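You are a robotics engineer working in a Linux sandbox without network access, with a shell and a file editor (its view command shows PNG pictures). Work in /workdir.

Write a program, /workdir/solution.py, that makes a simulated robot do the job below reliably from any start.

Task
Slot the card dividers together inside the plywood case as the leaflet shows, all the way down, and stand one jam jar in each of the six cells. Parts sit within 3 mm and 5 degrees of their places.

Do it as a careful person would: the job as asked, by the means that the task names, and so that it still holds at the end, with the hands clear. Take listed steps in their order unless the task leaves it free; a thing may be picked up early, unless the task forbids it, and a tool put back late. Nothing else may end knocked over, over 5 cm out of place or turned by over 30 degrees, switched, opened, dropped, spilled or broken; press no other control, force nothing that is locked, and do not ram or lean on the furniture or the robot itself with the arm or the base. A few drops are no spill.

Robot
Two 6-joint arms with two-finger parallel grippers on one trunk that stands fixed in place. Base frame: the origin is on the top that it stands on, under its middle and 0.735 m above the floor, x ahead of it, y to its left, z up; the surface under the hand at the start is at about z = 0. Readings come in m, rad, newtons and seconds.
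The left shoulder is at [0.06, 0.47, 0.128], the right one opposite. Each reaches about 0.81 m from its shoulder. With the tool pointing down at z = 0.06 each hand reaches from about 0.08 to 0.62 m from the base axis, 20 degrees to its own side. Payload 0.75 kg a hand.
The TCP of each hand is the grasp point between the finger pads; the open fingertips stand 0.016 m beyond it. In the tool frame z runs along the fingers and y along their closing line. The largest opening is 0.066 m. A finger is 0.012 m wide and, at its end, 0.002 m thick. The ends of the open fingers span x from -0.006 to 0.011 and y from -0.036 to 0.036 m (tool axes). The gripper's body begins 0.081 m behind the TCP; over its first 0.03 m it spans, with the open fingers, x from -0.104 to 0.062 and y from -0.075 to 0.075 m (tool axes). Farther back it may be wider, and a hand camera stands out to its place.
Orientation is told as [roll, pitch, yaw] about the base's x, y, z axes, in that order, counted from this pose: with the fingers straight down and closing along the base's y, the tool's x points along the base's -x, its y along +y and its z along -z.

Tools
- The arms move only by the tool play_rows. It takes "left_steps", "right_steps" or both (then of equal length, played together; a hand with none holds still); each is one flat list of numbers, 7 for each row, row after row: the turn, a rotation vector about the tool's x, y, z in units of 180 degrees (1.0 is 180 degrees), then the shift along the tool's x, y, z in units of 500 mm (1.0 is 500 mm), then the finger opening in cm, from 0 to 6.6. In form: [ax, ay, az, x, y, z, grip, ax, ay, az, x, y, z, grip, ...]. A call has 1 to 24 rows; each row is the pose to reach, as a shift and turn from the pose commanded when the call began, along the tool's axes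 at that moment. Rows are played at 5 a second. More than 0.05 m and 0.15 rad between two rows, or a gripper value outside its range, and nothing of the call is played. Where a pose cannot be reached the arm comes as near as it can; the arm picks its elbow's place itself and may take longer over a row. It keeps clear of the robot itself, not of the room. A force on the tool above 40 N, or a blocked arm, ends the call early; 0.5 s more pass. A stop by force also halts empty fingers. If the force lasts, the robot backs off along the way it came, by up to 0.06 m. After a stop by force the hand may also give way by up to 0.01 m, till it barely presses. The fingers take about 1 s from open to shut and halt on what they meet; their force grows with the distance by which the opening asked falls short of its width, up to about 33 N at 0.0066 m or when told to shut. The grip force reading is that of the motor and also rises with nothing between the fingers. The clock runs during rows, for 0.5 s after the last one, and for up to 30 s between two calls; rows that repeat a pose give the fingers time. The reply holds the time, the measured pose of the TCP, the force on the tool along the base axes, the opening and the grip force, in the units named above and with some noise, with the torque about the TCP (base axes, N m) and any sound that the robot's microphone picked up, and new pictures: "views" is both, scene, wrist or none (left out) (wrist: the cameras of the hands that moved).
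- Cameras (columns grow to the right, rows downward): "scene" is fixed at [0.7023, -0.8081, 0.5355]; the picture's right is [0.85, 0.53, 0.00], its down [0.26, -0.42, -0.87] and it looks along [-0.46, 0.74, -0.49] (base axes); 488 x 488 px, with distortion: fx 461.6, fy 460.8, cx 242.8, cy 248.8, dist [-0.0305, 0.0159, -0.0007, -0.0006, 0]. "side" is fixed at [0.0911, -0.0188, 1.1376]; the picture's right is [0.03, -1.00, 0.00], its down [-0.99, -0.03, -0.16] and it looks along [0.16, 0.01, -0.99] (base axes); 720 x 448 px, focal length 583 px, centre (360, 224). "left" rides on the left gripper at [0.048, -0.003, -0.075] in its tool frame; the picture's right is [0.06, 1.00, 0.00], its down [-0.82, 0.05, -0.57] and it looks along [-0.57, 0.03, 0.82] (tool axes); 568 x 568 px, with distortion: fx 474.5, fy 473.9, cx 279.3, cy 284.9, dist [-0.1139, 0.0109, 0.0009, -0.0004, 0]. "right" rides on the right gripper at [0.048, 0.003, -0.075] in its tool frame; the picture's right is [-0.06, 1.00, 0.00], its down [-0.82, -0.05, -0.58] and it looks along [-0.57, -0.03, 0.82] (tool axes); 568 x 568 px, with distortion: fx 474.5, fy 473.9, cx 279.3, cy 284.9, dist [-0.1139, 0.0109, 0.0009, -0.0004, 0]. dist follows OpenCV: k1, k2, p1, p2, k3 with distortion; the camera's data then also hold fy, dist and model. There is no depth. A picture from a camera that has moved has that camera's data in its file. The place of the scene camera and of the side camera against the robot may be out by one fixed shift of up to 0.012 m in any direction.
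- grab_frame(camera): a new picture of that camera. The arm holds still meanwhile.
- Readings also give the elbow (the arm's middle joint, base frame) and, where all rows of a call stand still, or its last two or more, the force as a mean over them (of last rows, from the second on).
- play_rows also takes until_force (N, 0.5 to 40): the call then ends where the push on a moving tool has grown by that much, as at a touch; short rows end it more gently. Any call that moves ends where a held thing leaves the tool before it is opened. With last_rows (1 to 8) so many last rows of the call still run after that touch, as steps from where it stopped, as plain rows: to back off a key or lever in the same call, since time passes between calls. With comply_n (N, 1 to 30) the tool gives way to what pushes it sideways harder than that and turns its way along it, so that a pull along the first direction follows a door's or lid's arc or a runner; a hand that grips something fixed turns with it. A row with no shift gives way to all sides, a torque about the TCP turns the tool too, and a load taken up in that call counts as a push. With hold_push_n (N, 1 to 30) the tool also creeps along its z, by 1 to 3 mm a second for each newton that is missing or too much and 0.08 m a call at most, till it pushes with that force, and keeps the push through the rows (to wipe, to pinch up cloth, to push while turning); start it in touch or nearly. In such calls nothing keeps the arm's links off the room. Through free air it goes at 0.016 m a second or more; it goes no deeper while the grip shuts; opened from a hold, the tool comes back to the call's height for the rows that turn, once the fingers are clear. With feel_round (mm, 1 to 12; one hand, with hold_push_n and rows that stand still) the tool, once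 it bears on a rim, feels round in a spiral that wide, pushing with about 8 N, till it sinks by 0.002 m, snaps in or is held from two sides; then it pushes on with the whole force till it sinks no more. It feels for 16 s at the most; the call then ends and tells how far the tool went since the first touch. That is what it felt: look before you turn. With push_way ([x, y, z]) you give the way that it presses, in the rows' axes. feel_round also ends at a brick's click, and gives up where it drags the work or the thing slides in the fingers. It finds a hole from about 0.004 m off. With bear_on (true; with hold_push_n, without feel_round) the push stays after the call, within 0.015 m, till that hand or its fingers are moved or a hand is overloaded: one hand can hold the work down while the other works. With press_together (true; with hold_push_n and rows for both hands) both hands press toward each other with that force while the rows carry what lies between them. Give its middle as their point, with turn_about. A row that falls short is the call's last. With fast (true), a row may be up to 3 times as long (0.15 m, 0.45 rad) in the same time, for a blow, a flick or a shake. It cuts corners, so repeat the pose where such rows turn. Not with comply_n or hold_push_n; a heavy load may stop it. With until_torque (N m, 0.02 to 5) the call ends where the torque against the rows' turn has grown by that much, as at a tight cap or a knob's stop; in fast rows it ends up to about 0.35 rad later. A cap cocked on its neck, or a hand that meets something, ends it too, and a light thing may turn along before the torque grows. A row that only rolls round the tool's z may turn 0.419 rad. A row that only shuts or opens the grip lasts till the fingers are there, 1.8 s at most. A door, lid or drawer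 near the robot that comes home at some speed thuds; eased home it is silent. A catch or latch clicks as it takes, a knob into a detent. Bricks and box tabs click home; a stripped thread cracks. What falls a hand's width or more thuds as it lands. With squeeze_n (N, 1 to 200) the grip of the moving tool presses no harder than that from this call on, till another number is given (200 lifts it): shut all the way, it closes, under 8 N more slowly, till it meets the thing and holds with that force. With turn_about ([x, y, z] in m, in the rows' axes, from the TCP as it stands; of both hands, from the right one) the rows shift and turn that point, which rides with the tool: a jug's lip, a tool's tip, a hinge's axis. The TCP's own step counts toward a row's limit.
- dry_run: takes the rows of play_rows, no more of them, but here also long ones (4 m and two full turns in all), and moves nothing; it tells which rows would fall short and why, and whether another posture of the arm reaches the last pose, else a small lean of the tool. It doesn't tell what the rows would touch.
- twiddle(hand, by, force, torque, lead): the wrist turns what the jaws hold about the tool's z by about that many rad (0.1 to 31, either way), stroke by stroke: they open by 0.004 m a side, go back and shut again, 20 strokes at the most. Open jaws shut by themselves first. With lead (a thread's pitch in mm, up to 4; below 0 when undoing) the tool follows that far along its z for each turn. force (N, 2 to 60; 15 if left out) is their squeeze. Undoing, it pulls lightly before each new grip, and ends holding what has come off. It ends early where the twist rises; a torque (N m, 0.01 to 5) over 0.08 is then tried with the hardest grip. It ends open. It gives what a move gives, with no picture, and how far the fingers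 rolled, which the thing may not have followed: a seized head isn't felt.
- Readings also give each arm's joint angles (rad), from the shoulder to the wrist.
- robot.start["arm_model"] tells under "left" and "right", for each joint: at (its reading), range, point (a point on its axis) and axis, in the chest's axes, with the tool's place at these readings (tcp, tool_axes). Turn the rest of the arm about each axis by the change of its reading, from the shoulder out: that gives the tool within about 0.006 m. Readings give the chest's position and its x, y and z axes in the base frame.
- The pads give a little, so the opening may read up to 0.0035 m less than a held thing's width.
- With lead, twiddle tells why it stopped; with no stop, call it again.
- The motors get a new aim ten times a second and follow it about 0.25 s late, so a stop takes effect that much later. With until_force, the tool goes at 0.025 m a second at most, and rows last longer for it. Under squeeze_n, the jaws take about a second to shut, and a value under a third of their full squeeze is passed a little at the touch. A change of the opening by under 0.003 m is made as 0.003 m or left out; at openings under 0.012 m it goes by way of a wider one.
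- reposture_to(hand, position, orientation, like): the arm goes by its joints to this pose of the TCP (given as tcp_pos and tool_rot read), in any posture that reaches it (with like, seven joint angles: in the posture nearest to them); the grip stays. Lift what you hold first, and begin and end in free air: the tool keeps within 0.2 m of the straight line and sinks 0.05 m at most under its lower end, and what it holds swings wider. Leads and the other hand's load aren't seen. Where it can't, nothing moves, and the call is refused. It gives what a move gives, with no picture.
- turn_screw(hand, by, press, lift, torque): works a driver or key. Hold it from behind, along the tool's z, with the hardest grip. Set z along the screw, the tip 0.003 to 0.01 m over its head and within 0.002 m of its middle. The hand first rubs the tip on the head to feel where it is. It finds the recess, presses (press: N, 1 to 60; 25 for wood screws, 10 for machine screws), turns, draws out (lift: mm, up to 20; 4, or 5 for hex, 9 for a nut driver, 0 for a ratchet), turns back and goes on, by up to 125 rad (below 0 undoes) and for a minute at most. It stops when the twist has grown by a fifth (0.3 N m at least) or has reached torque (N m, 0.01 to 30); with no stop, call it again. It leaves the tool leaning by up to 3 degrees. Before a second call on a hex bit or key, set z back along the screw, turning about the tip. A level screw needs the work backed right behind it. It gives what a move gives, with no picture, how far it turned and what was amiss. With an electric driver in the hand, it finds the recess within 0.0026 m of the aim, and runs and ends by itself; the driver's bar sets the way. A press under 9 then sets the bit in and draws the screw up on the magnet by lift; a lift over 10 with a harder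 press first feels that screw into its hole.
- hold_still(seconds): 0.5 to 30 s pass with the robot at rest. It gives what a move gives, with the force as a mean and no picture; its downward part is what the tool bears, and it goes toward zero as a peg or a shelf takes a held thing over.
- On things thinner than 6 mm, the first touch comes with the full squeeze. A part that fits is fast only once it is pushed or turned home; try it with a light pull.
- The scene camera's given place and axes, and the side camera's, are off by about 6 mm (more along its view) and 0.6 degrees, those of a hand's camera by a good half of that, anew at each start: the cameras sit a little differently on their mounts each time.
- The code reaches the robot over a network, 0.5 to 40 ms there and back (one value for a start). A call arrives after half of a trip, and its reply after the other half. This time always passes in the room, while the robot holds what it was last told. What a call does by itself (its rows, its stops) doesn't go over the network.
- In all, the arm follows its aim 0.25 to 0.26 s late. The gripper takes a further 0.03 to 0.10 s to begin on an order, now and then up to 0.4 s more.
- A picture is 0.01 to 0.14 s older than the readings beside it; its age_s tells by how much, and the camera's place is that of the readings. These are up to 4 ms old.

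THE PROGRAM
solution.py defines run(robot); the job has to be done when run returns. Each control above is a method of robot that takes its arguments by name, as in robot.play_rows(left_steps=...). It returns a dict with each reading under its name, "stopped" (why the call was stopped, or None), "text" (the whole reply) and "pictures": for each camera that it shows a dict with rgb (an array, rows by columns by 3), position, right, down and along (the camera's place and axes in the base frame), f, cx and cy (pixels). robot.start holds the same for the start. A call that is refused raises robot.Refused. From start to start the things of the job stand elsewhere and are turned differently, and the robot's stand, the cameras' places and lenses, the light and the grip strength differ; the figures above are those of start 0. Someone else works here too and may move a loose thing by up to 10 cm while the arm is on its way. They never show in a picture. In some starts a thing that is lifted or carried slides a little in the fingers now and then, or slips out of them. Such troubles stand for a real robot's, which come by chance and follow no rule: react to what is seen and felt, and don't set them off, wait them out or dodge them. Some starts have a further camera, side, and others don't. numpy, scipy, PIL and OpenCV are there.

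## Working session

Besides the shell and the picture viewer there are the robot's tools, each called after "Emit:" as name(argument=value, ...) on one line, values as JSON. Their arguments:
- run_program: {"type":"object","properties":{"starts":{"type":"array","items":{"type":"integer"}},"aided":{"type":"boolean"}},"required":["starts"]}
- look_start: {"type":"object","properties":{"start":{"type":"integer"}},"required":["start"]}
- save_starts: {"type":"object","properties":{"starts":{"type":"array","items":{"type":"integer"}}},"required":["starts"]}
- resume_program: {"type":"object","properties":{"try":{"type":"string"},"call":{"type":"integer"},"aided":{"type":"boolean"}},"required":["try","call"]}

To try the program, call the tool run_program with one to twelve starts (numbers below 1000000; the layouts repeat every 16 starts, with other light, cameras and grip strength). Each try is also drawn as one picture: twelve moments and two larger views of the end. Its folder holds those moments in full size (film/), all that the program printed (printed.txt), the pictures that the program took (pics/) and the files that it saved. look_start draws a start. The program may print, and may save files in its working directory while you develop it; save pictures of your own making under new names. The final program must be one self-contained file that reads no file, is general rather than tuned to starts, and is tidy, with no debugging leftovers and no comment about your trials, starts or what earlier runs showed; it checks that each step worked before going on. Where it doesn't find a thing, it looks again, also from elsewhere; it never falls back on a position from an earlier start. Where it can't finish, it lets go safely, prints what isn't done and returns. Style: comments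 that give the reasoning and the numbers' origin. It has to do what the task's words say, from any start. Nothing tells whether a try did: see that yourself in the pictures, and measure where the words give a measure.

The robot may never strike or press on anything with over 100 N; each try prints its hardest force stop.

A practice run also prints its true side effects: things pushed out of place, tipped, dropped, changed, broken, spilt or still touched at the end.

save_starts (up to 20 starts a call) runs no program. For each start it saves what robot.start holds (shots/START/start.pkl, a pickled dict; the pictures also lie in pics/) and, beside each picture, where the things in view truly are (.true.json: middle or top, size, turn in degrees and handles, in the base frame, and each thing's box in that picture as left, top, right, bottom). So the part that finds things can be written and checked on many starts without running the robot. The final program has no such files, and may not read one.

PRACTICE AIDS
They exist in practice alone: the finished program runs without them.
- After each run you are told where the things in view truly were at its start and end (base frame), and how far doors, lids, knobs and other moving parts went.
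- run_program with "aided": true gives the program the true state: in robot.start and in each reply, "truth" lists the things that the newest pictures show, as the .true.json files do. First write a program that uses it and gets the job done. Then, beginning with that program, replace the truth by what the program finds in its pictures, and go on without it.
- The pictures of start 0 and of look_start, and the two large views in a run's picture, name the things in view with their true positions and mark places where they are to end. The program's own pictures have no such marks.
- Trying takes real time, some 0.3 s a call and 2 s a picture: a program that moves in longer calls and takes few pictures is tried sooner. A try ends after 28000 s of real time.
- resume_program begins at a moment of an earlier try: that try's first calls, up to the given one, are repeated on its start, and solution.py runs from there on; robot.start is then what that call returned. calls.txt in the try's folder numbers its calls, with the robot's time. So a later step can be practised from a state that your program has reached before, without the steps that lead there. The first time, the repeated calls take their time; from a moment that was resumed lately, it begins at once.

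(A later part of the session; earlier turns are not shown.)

View /workdir/dev/scenes.png

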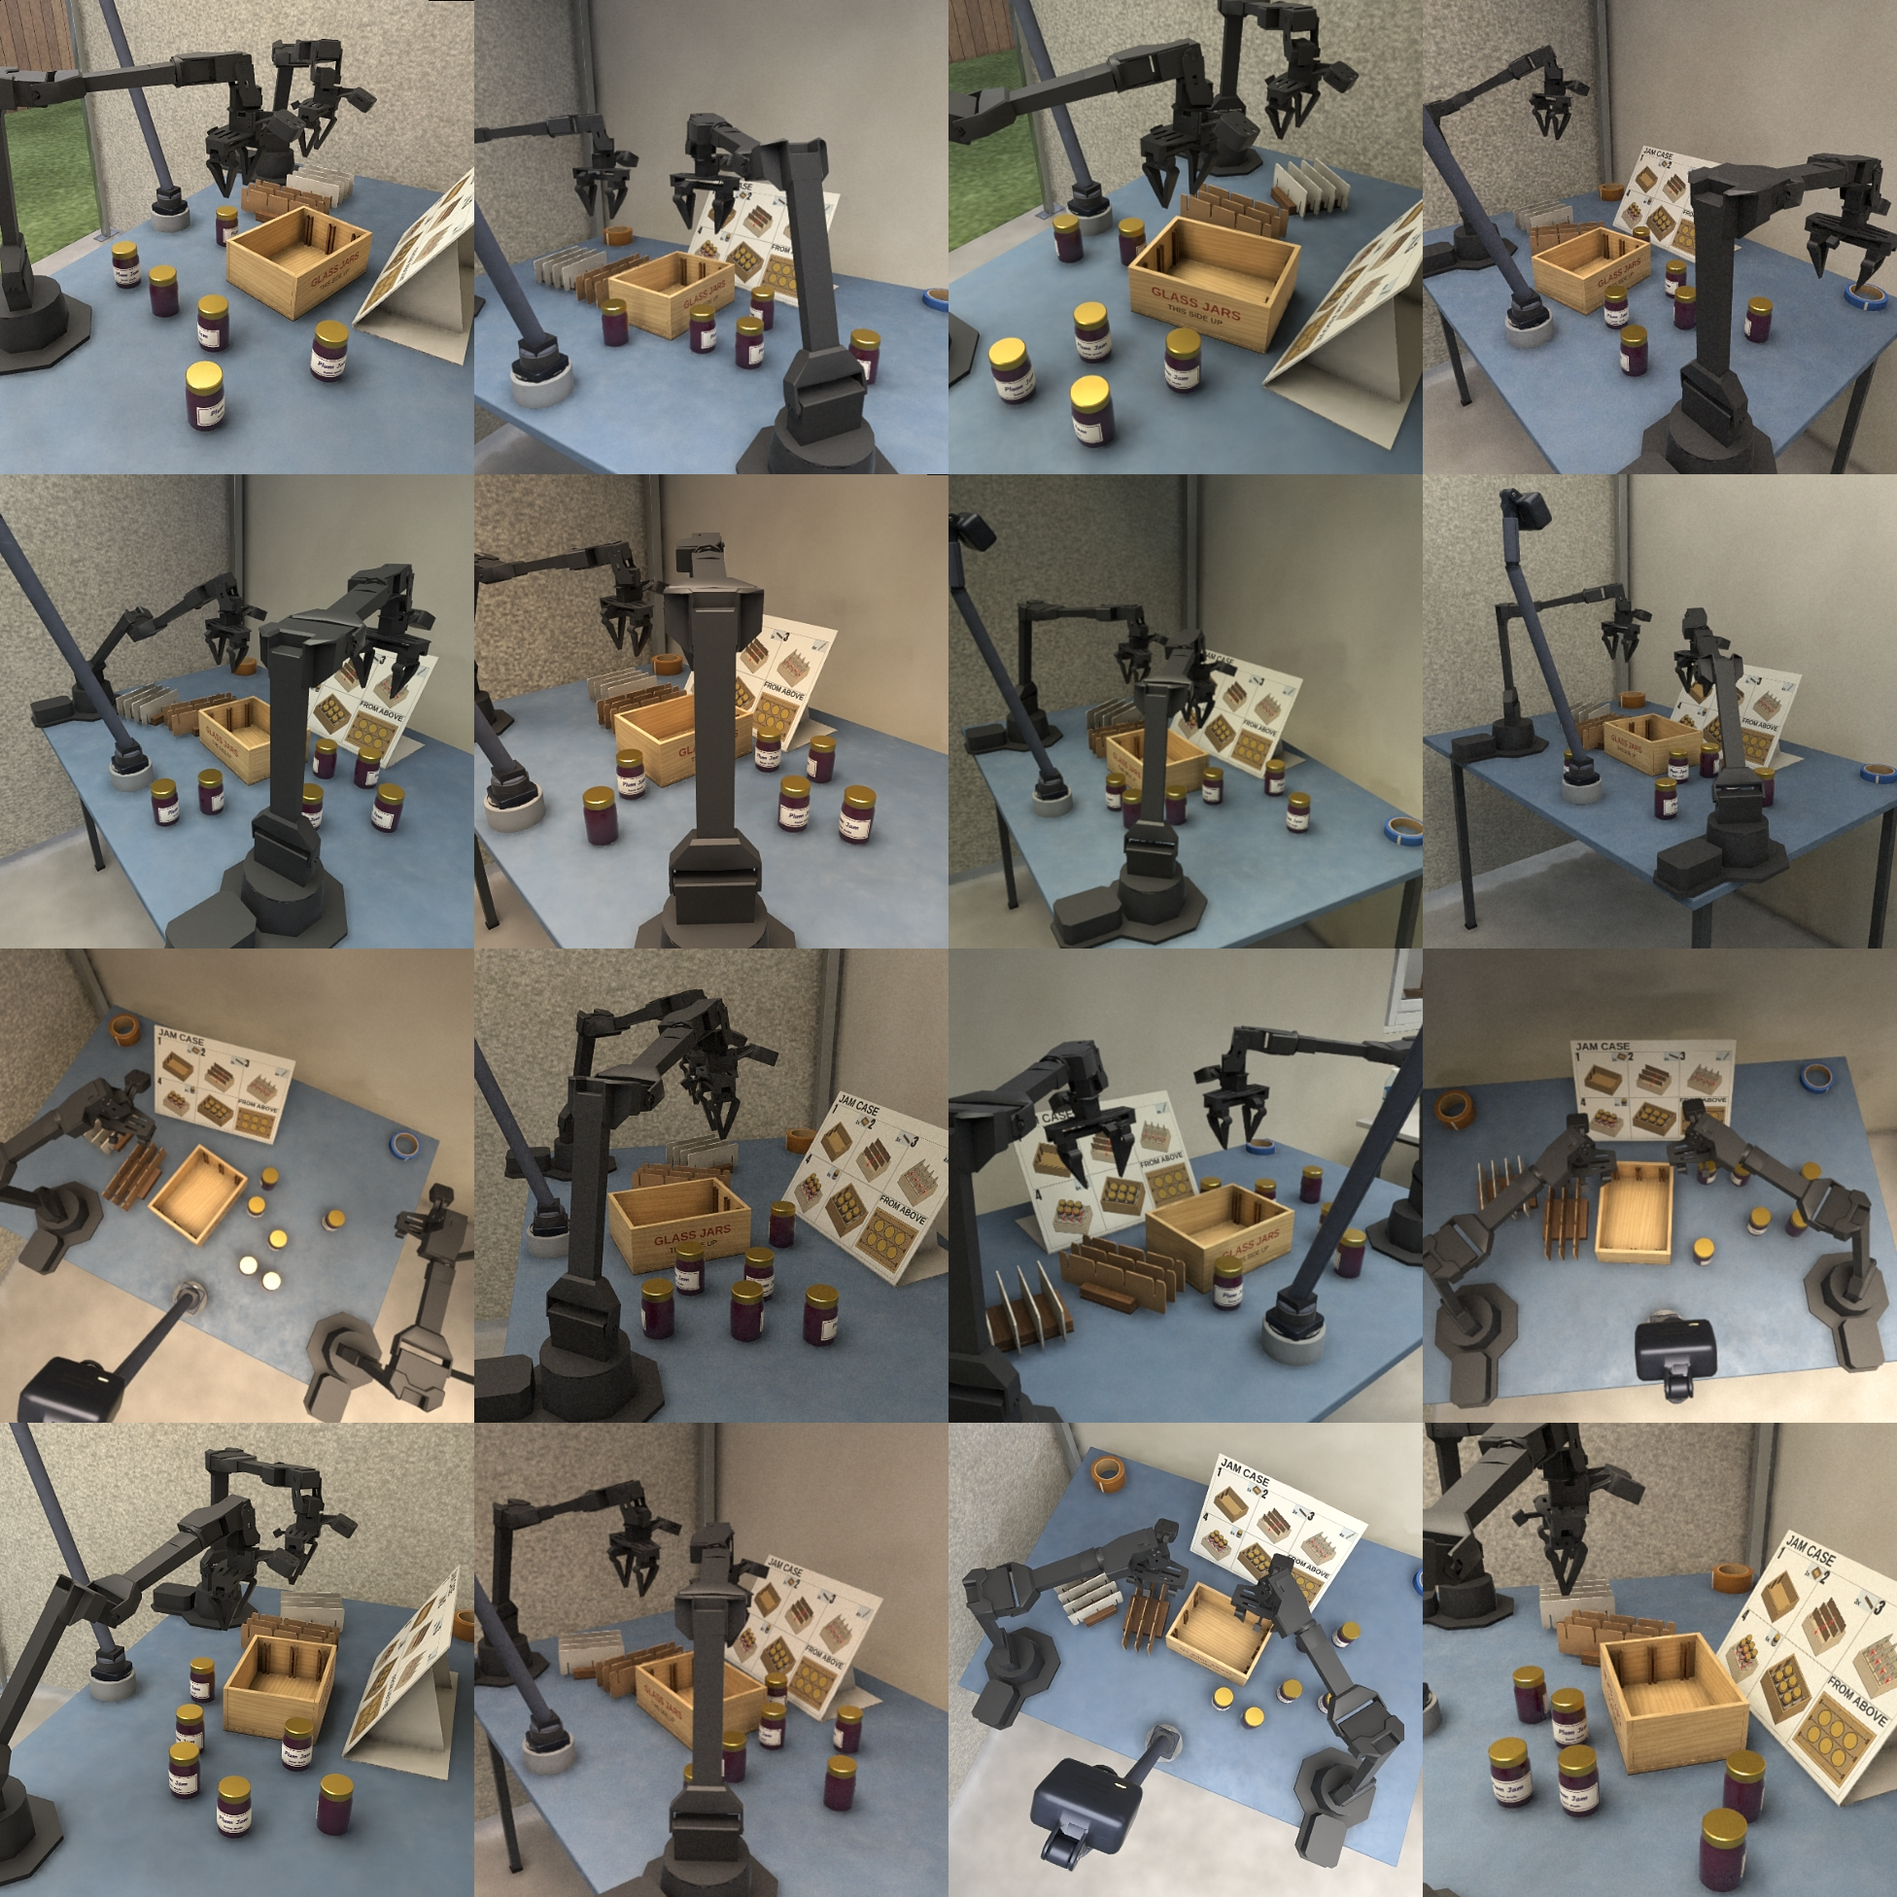

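View /workdir/dev/sides.png

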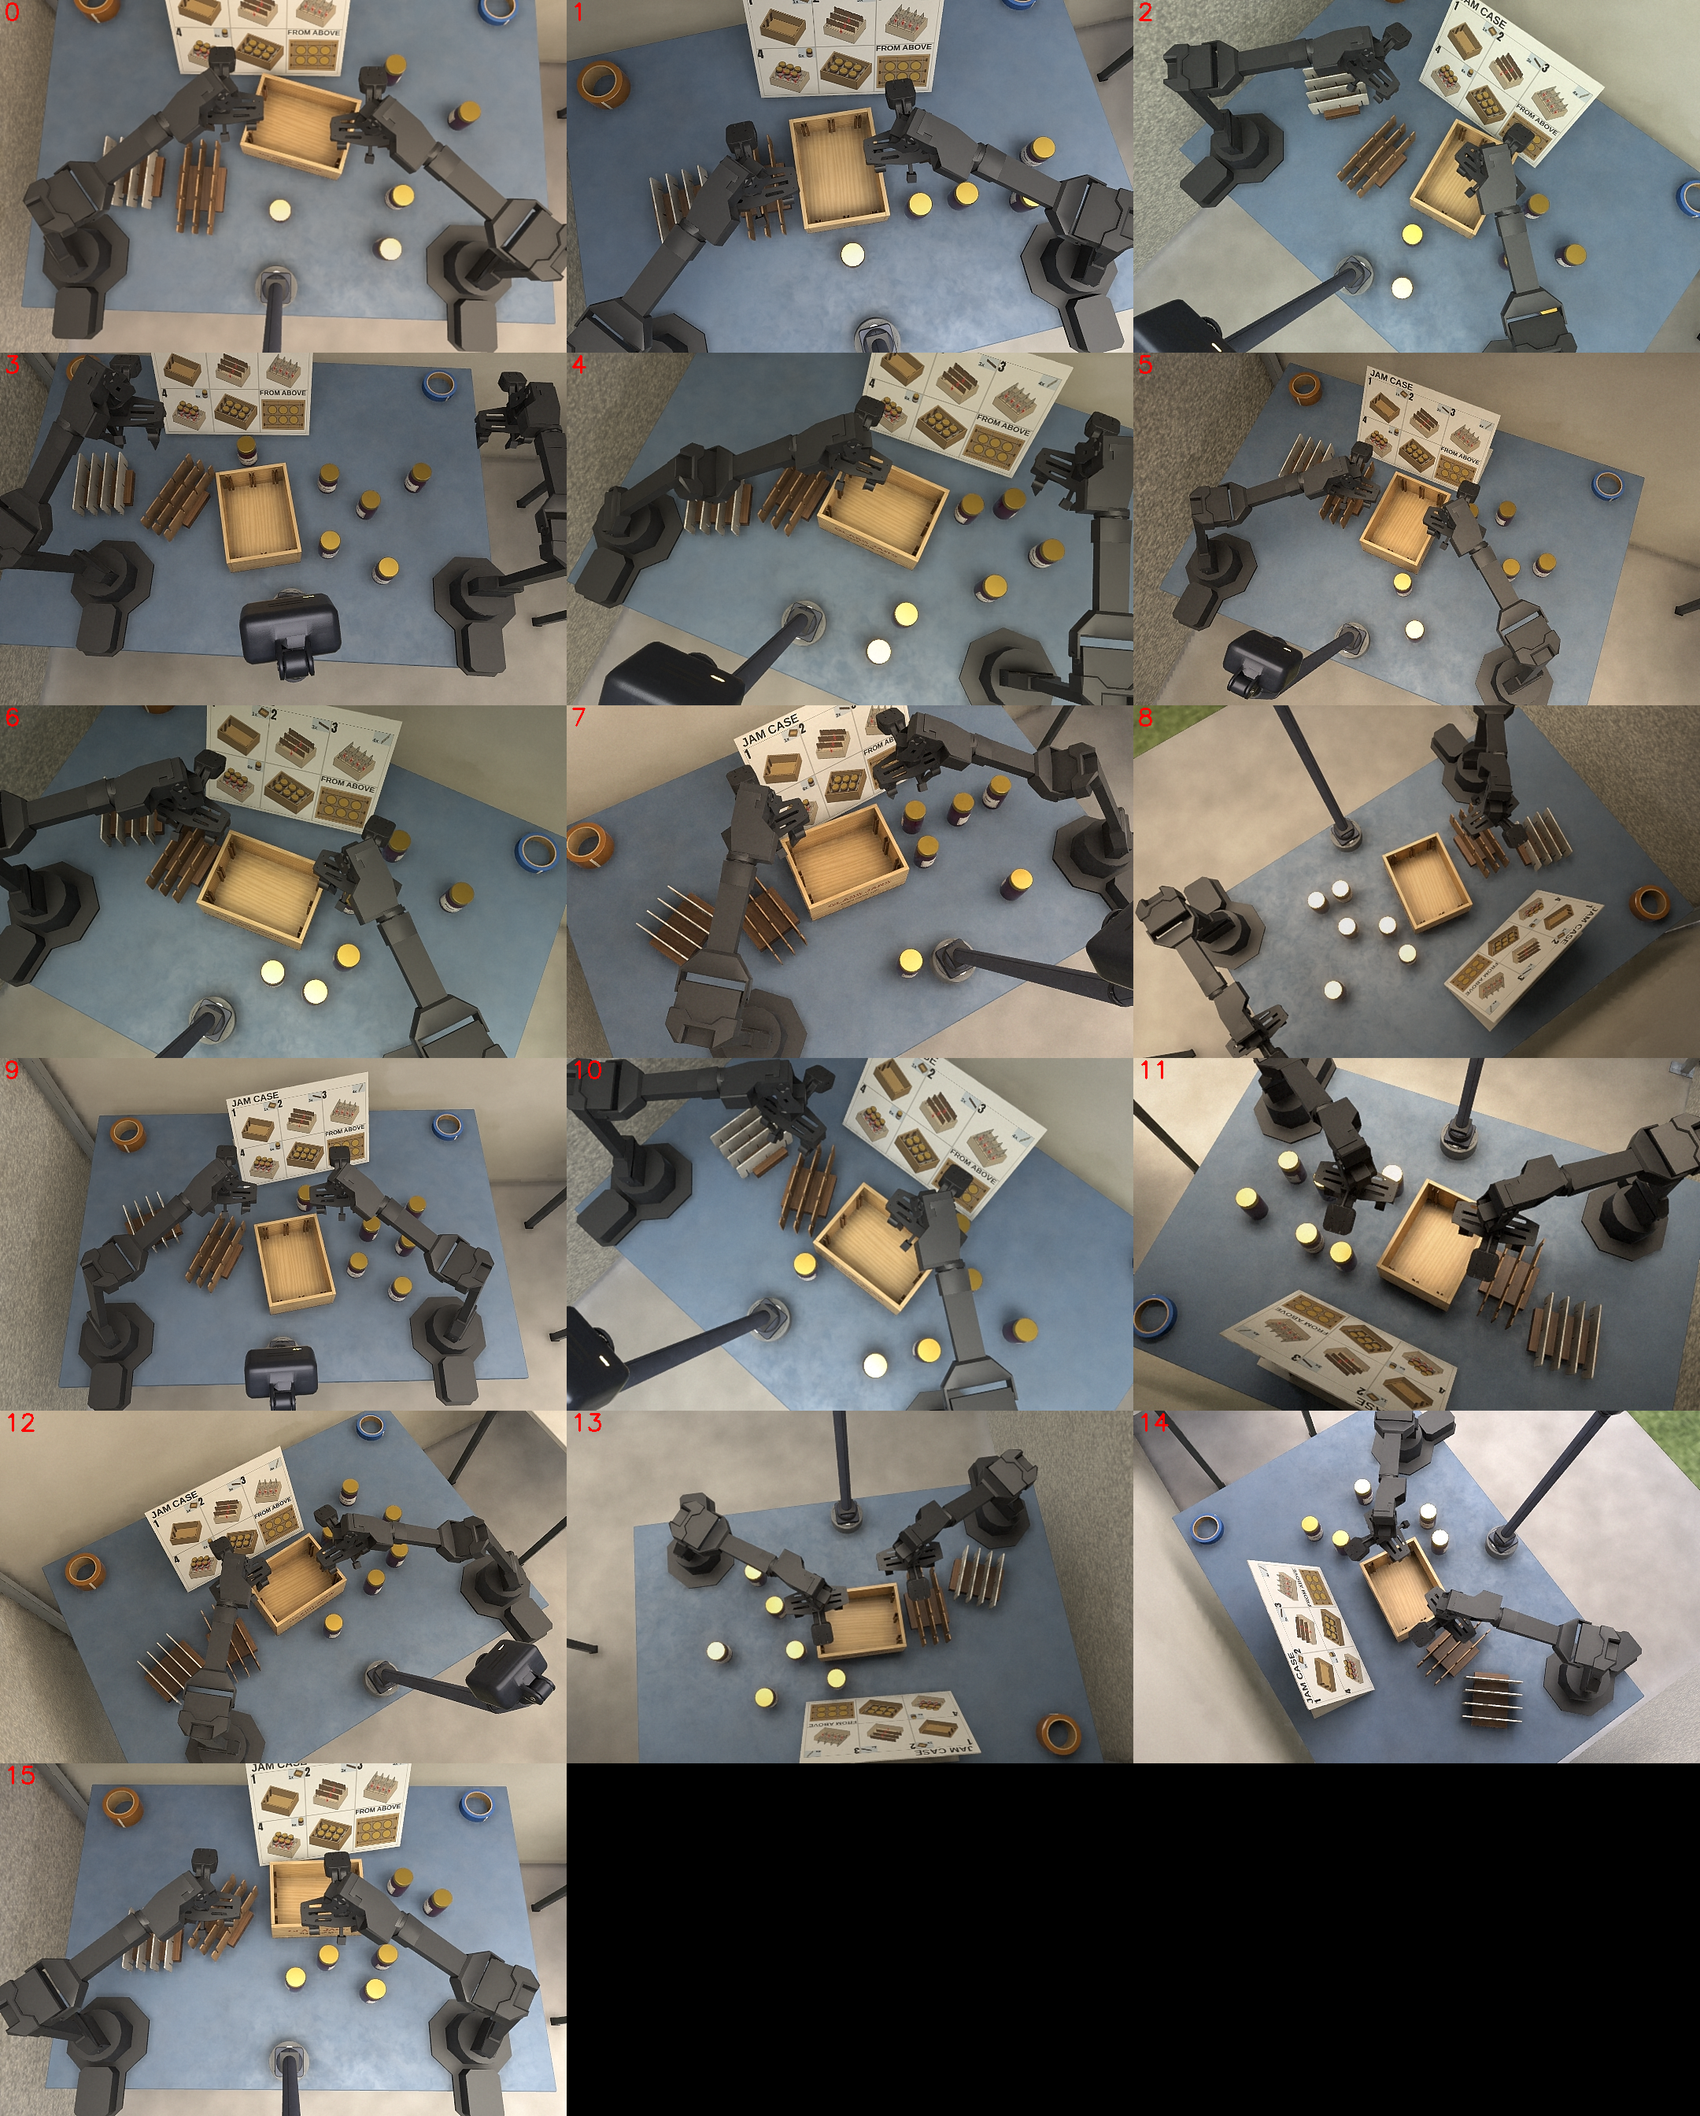

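```bash
cd /workdir; cat > dev/base0.py <<'E'
import numpy as np, cv2, pickle, time
from scipy.spatial.transform import Rotation as Rot
R0=np.diag([-1.,1,-1])
def rpy(r,p,y): return Rot.from_euler('xyz',[r,p,y]).as_matrix()@R0
class Arm:
    def __init__(s,robot,side,log):
        s.r=robot; s.side=side; s.log=log; s.take(robot.start); s.cp=s.p.copy(); s.cR=s.R.copy(); s.g=6.6
    def take(s,d):
        s.d=d; s.p=np.array(d[s.side+'_tcp_pos']); s.R=rpy(*d[s.side+'_tool_rot'])
    def go(s,p,R,g=None,hold=0,step=0.045,**kw):
        p=np.array(p,float)
        if g is not None: s.g=g
        rv=Rot.from_matrix(s.cR.T@R).as_rotvec(); dp=s.cR.T@(p-s.cp)
        n=max(1,int(np.ceil(max(np.linalg.norm(dp)/step,np.linalg.norm(rv)/0.14))))
        assert n+hold<=24,n
        rows=[]
        for i in list(range(1,n+1))+[n]*hold:
            rows+=list(rv*i/n/np.pi)+list(dp*i/n/0.5)+[s.g]
        d=s.r.play_rows(**{s.side+'_steps':[float(x) for x in rows]},**kw)
        s.take(d); s.cp=p; s.cR=R
        print(s.side,'go',np.round(p,4),'->',s.p,'err',np.round(s.p-p,4),np.round(np.degrees(Rot.from_matrix(s.R@R.T).as_rotvec()),2),'F',d[s.side+'_force'],d['stopped'])
        return d
    def pic(s,name):
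        d=s.r.grab_frame(camera=s.side)
        s.log.append((name,s.side,d)); return d
E
cat > dev/ex1.py <<'E'
def run(robot):
    log=[]
    L=Arm(robot,'left',log); Rr=Arm(robot,'right',log)
    D=np.radians
    Rr.go([0.3,-0.4,0.28],rpy(0,0,0))
    t=time.time()
    for nm,p,R in [('leaf',[0.42,0.06,0.30],rpy(0,D(-25),0)),
        ('leaf1',[0.52,0.18,0.31],rpy(0,D(-25),0)),
        ('leaf2',[0.52,0.05,0.31],rpy(0,D(-25),0)),
        ('leaf3',[0.52,-0.07,0.31],rpy(0,D(-25),0)),
        ('leaf4',[0.50,-0.07,0.2],rpy(0,D(-15),0)),
        ('case_top',[0.40,-0.048,0.30],rpy(0,D(30),0)),
        ('case_al',[0.395,-0.02,0.2],rpy(0,0,D(-105))),
        ('case_al2',[0.38,-0.08,0.14],rpy(0,0,D(-105))),
        ('case_al3',[0.37,-0.115,0.115],rpy(0,0,D(-105))),
        ('case_al4',[0.365,-0.14,0.125],rpy(0,D(25),D(-105))),
        ('up',[0.36,-0.0,0.25],rpy(0,0,D(-45))),
        ('long',[0.15,0.195,0.22],rpy(0,0,0)),
        ('long2',[0.233,0.195,0.12],rpy(0,0,0)),
        ('longside',[0.233,0.06,0.16],rpy(0,D(-5),D(88))),
        ('longside2',[0.29,0.10,0.11],rpy(0,D(-10),D(88))),
        ('crossside',[0.26,0.22,0.16],rpy(0,D(-5),D(88))),
        ('crossside2',[0.29,0.26,0.11],rpy(0,D(-10),D(88))),
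        ]:
        L.go(p,R); d=L.pic(nm)
    print(d.keys()); print(d['text'])
    for g in [5,3,1.5,0]:
        L.go([0.3,0.2,0.25],rpy(0,0,0),g=g,hold=5); L.pic('g%g'%g)
    print(time.time()-t)
    pickle.dump(log,open('log.pkl','wb'))
E
cat dev/base0.py dev/ex1.py > solution.py
```

```text
(no output)
```

Emit:
run_program(starts=[0], aided=true)

```text
start 0: the program ran to its end; ended at 36 s after 43 calls; force stops 0; side effects: none; picture: runs/002_start0/film.png
truly, at the start (base frame, m): plywood jar case middle [0.387, -0.048, 0.05], turned -105.0 degrees; long divider middle [0.235, 0.231, 0.041], turned -2.0 degrees; long divider middle [0.233, 0.195, 0.041], turned -2.0 degrees; long divider middle [0.232, 0.159, 0.041], turned -2.0 degrees; cross divider middle [0.265, 0.425, 0.041], turned -3.0 degrees; cross divider middle [0.263, 0.389, 0.041], turned -3.0 degrees; cross divider middle [0.261, 0.353, 0.041], turned -3.0 degrees; cross divider middle [0.259, 0.317, 0.041], turned -3.0 degrees; plum jam jar middle [0.097, -0.261, 0.044], turned 48.0 degrees; plum jam jar middle [0.222, -0.291, 0.044], turned -157.0 degrees; plum jam jar middle [0.178, -0.004, 0.044], turned 110.0 degrees; plum jam jar middle [0.353, -0.319, 0.044], turned -42.0 degrees; plum jam jar middle [0.546, -0.278, 0.044], turned 41.0 degrees; plum jam jar middle [0.432, -0.455, 0.044], turned 107.0 degrees; narrow divider stand middle [0.233, 0.195, 0.012], turned -92.0 degrees; leaflet middle [0.636, 0.061, 0.133], turned -89.0 degrees
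truly, at the end (base frame, m): plywood jar case middle [0.386, -0.057, 0.05], turned -105.0 degrees; long divider middle [0.214, 0.127, 0.041], turned -14.0 degrees; long divider middle [0.206, 0.094, 0.041], turned -14.0 degrees; long divider middle [0.198, 0.06, 0.041], turned -14.0 degrees; cross divider middle [0.254, 0.274, 0.041], turned -14.0 degrees; cross divider middle [0.252, 0.24, 0.041], turned -14.0 degrees; cross divider middle [0.237, 0.204, 0.041], turned -14.0 degrees; cross divider middle [0.228, 0.169, 0.041], turned -14.0 degrees; plum jam jar middle [0.097, -0.261, 0.044], turned 48.0 degrees; plum jam jar middle [0.222, -0.291, 0.044], turned -157.0 degrees; plum jam jar middle [0.178, -0.004, 0.044], turned 110.0 degrees; plum jam jar middle [0.353, -0.319, 0.044], turned -42.0 degrees; plum jam jar middle [0.546, -0.278, 0.044], turned 41.0 degrees; plum jam jar middle [0.432, -0.455, 0.044], turned 107.0 degrees; wide divider stand middle [0.241, 0.224, 0.012], turned -104.0 degrees; narrow divider stand middle [0.206, 0.094, 0.012], turned -104.0 degrees
2, 0.3, 0.6] None
left go [ 0.52 -0.07  0.31] -> [0.5193 0.1633 0.3096] err [-0.0007  0.2333 -0.0004] [-0.47  0.42 -0.04] F [1.5, -1.3, 1.6] None
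left go [ 0.5  -0.07  0.2 ] -> [0.499  0.1615 0.188 ] err [-0.001   0.2315 -0.012 ] [ 0.5   0.9  -0.39] F [12.4, -9.5, 3.8] None
left go [ 0.4   -0.048  0.3  ] -> [0.4409 0.1751 0.2564] err [ 0.0409  0.2231 -0.0436] [ -0.32 -20.03  -0.19] F [-8.4, 5.7, -4.3] None
left go [ 0.395 -0.02   0.2  ] -> [0.4695 0.2002 0.1496] err [ 0.0745  0.2202 -0.0504] [  0.35 -18.84   0.19] F [7.5, -7.4, 1.0] None
left go [ 0.38 -0.08  0.14] -> [0.4728 0.144  0.0984] err [ 0.0928  0.224  -0.0416] [-9.000e-02 -1.927e+01 -1.000e-02] F [-5.6, 6.2, -0.7] None
left go [ 0.37  -0.115  0.115] -> [0.4721 0.1083 0.07  ] err [ 0.1021  0.2233 -0.045 ] [ 1.000e-02 -1.929e+01 -9.000e-02] F [-5.3, 6.5, 0.3] None
left go [ 0.365 -0.14   0.125] -> [0.4804 0.0966 0.0794] err [ 0.1154  0.2366 -0.0456] [  0.59 -19.17   0.11] F [-7.0, 15.7, 0.7] None
left go [ 0.36 -0.    0.25] -> [0.4218 0.2206 0.1888] err [ 0.0618  0.2206 -0.0612] [  0.19 -19.2   -0.17] F [7.2, -5.7, 2.1] None
left go [0.15  0.195 0.22 ] -> [0.2336 0.4176 0.093 ] err [ 0.0836  0.2226 -0.127 ] [ -0.93 -20.28  -0.28] F [2.6, -1.9, 1.1] None
left go [0.233 0.195 0.12 ] -> [0.3412 0.4151 0.0255] err [ 0.1082  0.2201 -0.0945] [ -0.99 -19.43   0.33] F [-4.8, 0.5, 0.3] None
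left go [0.233 0.06  0.16 ] -> [0.3328 0.2877 0.0661] err [ 0.0998  0.2277 -0.0939] [ 1.000e-02 -2.009e+01 -6.500e-01] F [-3.6, 7.3, -1.0] None
left go [0.29 0.1  0.11] -> [0.3985 0.325  0.038 ] err [ 0.1085  0.225  -0.072 ] [ -0.5  -19.48   0.52] F [-5.0, 2.2, 0.5] None
left go [0.26 0.22 0.16] -> [0.3585 0.4393 0.0704] err [ 0.0985  0.2193 -0.0896] [-6.90e-01 -1.94e+01  1.00e-02] F [5.8, -1.1, -1.3] None
left go [0.29 0.26 0.11] -> [0.3971 0.4788 0.0343] err [ 0.1071  0.2188 -0.0757] [ -1.12 -19.55   0.61] F [-4.8, 0.5, 0.9] None
dict_keys(['stopped', 'text', 'taken', 'truth', 'pictures'])
taken
left go [0.3  0.2  0.25] -> [0.3607 0.4225 0.1647] err [ 0.0607  0.2225 -0.0853] [ -0.79 -19.03   0.53] F [0.1, 0.4, -4.7] None
left go [0.3  0.2  0.25] -> [0.3613 0.4229 0.1657] err [ 0.0613  0.2229 -0.0843] [ -0.77 -19.02   0.04] F [0.1, -0.8, -4.5] None
left go [0.3  0.2  0.25] -> [0.3614 0.4228 0.1661] err [ 0.0614  0.2228 -0.0839] [ -0.77 -19.02   0.04] F [1.6, -0.2, -2.9] None
left go [0.3  0.2  0.25] -> [0.3613 0.4226 0.1665] err [ 0.0613  0.2226 -0.0835] [ -0.87 -19.08   0.07] F [1.5, -0.7, -1.9] None
42.62244534492493
```

```bash
cd /workdir; ls runs/002_start0 runs/002_start0/pics | head -30; head -8 runs/002_start0/printed.txt; head -12 runs/002_start0/calls.txt
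```

```text
runs/002_start0:
calls.txt
film
film.png
log.pkl
pics
printed.txt
solution.py

runs/002_start0/pics:
000_left.json
000_left.png
000_right.json
000_right.png
000_scene.json
000_scene.png
000_side.json
000_side.png
003_left.json
003_left.png
005_left.json
005_left.png
008_left.json
008_left.png
010_left.json
010_left.png
012_left.json
012_left.png
014_left.json
014_left.png
right go [ 0.3  -0.4   0.28] -> [ 0.3043 -0.3974  0.2814] err [0.0043 0.0026 0.0014] [ 0.29 -0.11  0.  ] F [5.2, 1.3, 2.9] None
left go [0.42 0.06 0.3 ] -> [0.4183 0.0614 0.2996] err [-0.0017  0.0014 -0.0004] [-0.    0.13  0.23] F [-2.4, 3.6, -1.3] None
left go [0.52 0.18 0.31] -> [0.5229 0.1817 0.3008] err [ 0.0029  0.0017 -0.0092] [0.47 1.22 0.61] F [-2.1, 2.7, -4.1] None
left go [0.52 0.05 0.31] -> [0.5189 0.1635 0.3113] err [-0.0011  0.1135  0.0013] [-0.62  0.19 -0.12] F [-1.2, 0.3, 0.6] None
left go [ 0.52 -0.07  0.31] -> [0.5193 0.1633 0.3096] err [-0.0007  0.2333 -0.0004] [-0.47  0.42 -0.04] F [1.5, -1.3, 1.6] None
left go [ 0.5  -0.07  0.2 ] -> [0.499  0.1615 0.188 ] err [-0.001   0.2315 -0.012 ] [ 0.5   0.9  -0.39] F [12.4, -9.5, 3.8] None
left go [ 0.4   -0.048  0.3  ] -> [0.4409 0.1751 0.2564] err [ 0.0409  0.2231 -0.0436] [ -0.32 -20.03  -0.19] F [-8.4, 5.7, -4.3] None
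left go [ 0.395 -0.02   0.2  ] -> [0.4695 0.2002 0.1496] err [ 0.0745  0.2202 -0.0504] [  0.35 -18.84   0.19] F [7.5, -7.4, 1.0] None
1 1.8 s play_rows
2 3.2 s play_rows
3 3.2 s grab_frame
4 4.5 s play_rows
5 4.5 s grab_frame
6 5.4 s play_rows
7 5.4 s grab_frame
8 6.2 s play_rows
9 6.2 s grab_frame
10 7.3 s play_rows
11 7.4 s grab_frame
12 8.7 s play_rows
```

```bash
cd /workdir; python3 - <<'E'
import pickle,cv2,numpy as np
log=pickle.load(open('runs/002_start0/log.pkl','rb'))
print([l[0] for l in log])
print(log[0][2]['pictures'].keys(), {k:v for k,v in log[0][2]['pictures']['left'].items() if k!='rgb'})
ims=[cv2.resize(np.rot90(l[2]['pictures']['left']['rgb'],2),None,fx=1.5,fy=1.5,interpolation=cv2.INTER_CUBIC) for l in log]
cv2.imwrite('dev/v.png',np.vstack([np.hstack(ims[0:2]),np.hstack([ims[2],ims[4]])])[...,::-1])
E
```

```text
['leaf', 'leaf1', 'leaf2', 'leaf3', 'leaf4', 'case_top', 'case_al', 'case_al2', 'case_al3', 'case_al4', 'up', 'long', 'long2', 'longside', 'longside2', 'crossside', 'crossside2', 'g5', 'g3', 'g1.5', 'g0']
dict_keys(['left']) {'position': array([0.3447, 0.0592, 0.3477]), 'right': array([-0.0574,  0.998 , -0.0254]), 'down': array([0.4984, 0.0508, 0.8654]), 'along': array([ 0.8651,  0.037 , -0.5003]), 'f': 474.5, 'cx': 279.3, 'cy': 284.9, 'fy': 473.9, 'dist': array([-0.1139,  0.0109,  0.0009, -0.0004,  0.    ]), 'model': 'radial', 'age_s': 0.086}
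```

View /workdir/dev/v.png

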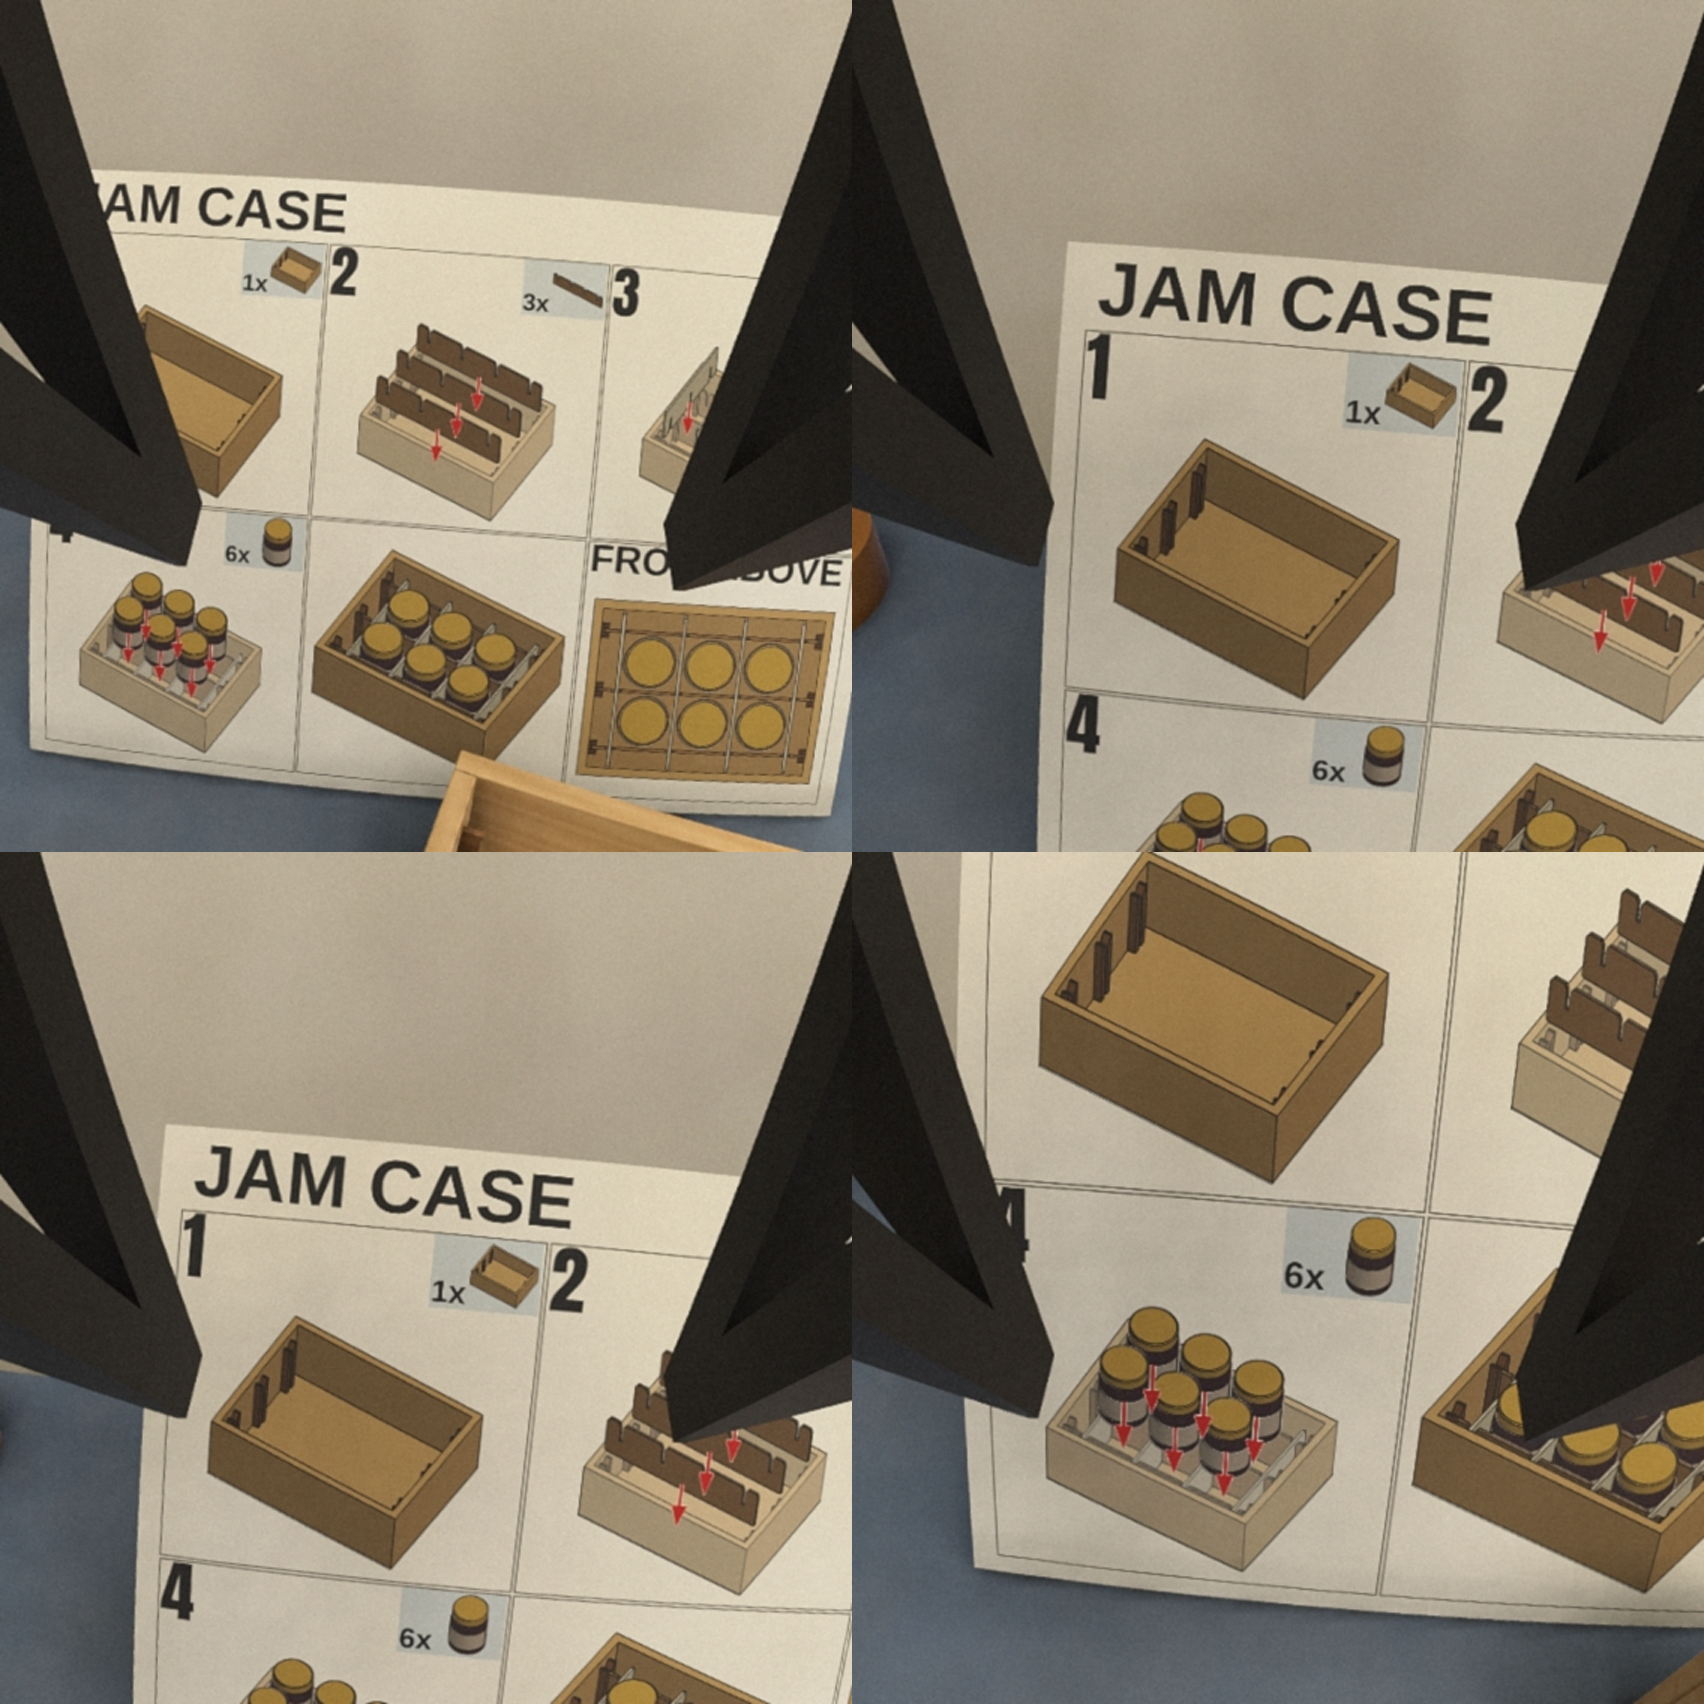

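```bash
cd /workdir; cat > dev/base0.py <<'E'
import numpy as np, cv2, pickle, time
from scipy.spatial.transform import Rotation as Rot
R0=np.diag([-1.,1,-1])
D=np.radians
def rpy(r,p,y): return Rot.from_euler('xyz',[r,p,y]).as_matrix()@R0
def reach(side,p,R):
    sh=np.array([0.06,0.47 if side=='left' else -0.47,0.128])
    return np.linalg.norm(np.array(p)-0.1997*R[:,2]-sh)
class Arm:
    def __init__(s,robot,side,log):
        s.r=robot; s.side=side; s.log=log; s.take(robot.start); s.cp=s.p.copy(); s.cR=s.R.copy(); s.g=6.6
    def take(s,d):
        s.d=d; s.p=np.array(d[s.side+'_tcp_pos']); s.R=rpy(*d[s.side+'_tool_rot'])
    def go(s,p,R,g=None,hold=0,step=0.045,quiet=False,**kw):
        p=np.array(p,float)
        assert reach(s.side,p,R)<0.595,reach(s.side,p,R)
        if g is not None: s.g=g
        rv=Rot.from_matrix(s.cR.T@R).as_rotvec(); dp=s.cR.T@(p-s.cp)
        n=max(1,int(np.ceil(max(np.linalg.norm(dp)/step,np.linalg.norm(rv)/0.14))))
        assert n+hold<=24,n
        rows=[]
        for i in list(range(1,n+1))+[n]*hold:
            rows+=list(rv*i/n/np.pi)+list(dp*i/n/0.5)+[s.g]
        d=s.r.play_rows(**{s.side+'_steps':[float(x) for x in rows]},**kw)
        s.take(d); s.cp=p; s.cR=R
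        s.log.append(('go',s.side,{k:v for k,v in d.items() if k!='pictures'},p,R))
        if not quiet: print(s.side,'go',np.round(p,4),'err',np.round((s.p-p)*1000,1),np.round(np.degrees(Rot.from_matrix(s.R@R.T).as_rotvec()),2),'F',d[s.side+'_force'],d['stopped'])
        assert np.linalg.norm(s.p-p)<0.03, d['text']
        return d
    def pic(s,name):
        d=s.r.grab_frame(camera=s.side)
        s.log.append((name,s.side,d,s.d)); return d
E
cat > dev/ex1.py <<'E'
def run(robot):
    log=[]
    L=Arm(robot,'left',log); Rr=Arm(robot,'right',log)
    t=time.time()
    print(robot.dry_run(left_steps=[0,0,0,0,0,0.05,6.6]))
    print(robot.dry_run(left_steps=[0,0,0,-1,0,0.05,6.6]))
    c=np.array([0.232,0.098,0]); u=np.array([np.cos(D(12)),np.sin(D(12)),0]); v=np.array([-u[1],u[0],0]); z=np.array([0,0,1.])
    lc=np.array([0.283,0.315,0]); lu=np.array([np.cos(D(-27)),np.sin(D(-27)),0]); lv=np.array([-lu[1],lu[0],0])
    cc=np.array([0.315,0.479,0]); cu=np.array([np.cos(D(5)),np.sin(D(5)),0]); cv=np.array([-cu[1],cu[0],0])
    try:
      for nm,p,R in [
        ('case_top',c+0.25*z+0.03*u,rpy(0,D(25),D(12))),
        ('case_top2',c+0.2*z-0.08*u,rpy(0,D(0),D(12))),
        ('case_al',c+0.165*z,rpy(0,0,D(12))),
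        ('case_al2',c+0.13*z+0.05*u,rpy(0,0,D(12))),
        ('case_al3',c+0.09*z+0.06*u,rpy(0,0,D(12))),
        ('case_al4',c+0.125*z+0.1*u,rpy(0,D(25),D(12))),
        ('case_al5',c+0.125*z+0.1*u+0.06*v,rpy(0,D(25),D(12))),
        ('case_al6',c+0.07*z+0.05*u,rpy(0,D(-15),D(12))),
        ('up',c+0.2*z,rpy(0,0,D(0))),
        ('long',lc+0.2*z-0.08*lu,rpy(0,0,D(-27))),
        ('long2',lc+0.11*z,rpy(0,0,D(-27))),
        ('longside',lc+0.17*z-0.14*lv,rpy(0,D(-10),D(63))),
        ('longside2',lc+0.125*z-0.08*lv+0.06*lu,rpy(0,D(-10),D(63))),
        ('longside3',lc+0.10*z-0.04*lv+0.07*lu,rpy(0,D(-10),D(63))),
        ('up',lc+0.2*z,rpy(0,0,D(63))),
        ('cross',cc+0.2*z-0.05*cu+0.054*cv,rpy(0,0,D(5))),
        ('cross2',cc+0.11*z+0.036*cv,rpy(0,0,D(5))),
        ('up',cc+0.2*z+0.05*cv,rpy(0,0,D(-40))),
        ('crossside',cc+0.12*z+0.23*cv,rpy(0,D(-15),D(-85))),
        ('crossside2',cc+0.06*z+0.16*cv+0.04*cu,rpy(0,D(-25),D(-85))),
        ('up',cc+0.2*z+0.16*cv,rpy(0,0,D(-40))),
        ]:
        L.go(p,R); 
        if nm!='up': d=L.pic(nm)
      for g in [5,3,1.5,0]:
        d=L.go([0.3,0.65,0.2],rpy(0,0,0),g=g,hold=5); L.pic('g%g'%g)
      print(d['text'])
    finally:
      pickle.dump(log,open('log.pkl','wb'))
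E
cat dev/base0.py dev/ex1.py > solution.py
```

```text
(no output)
```

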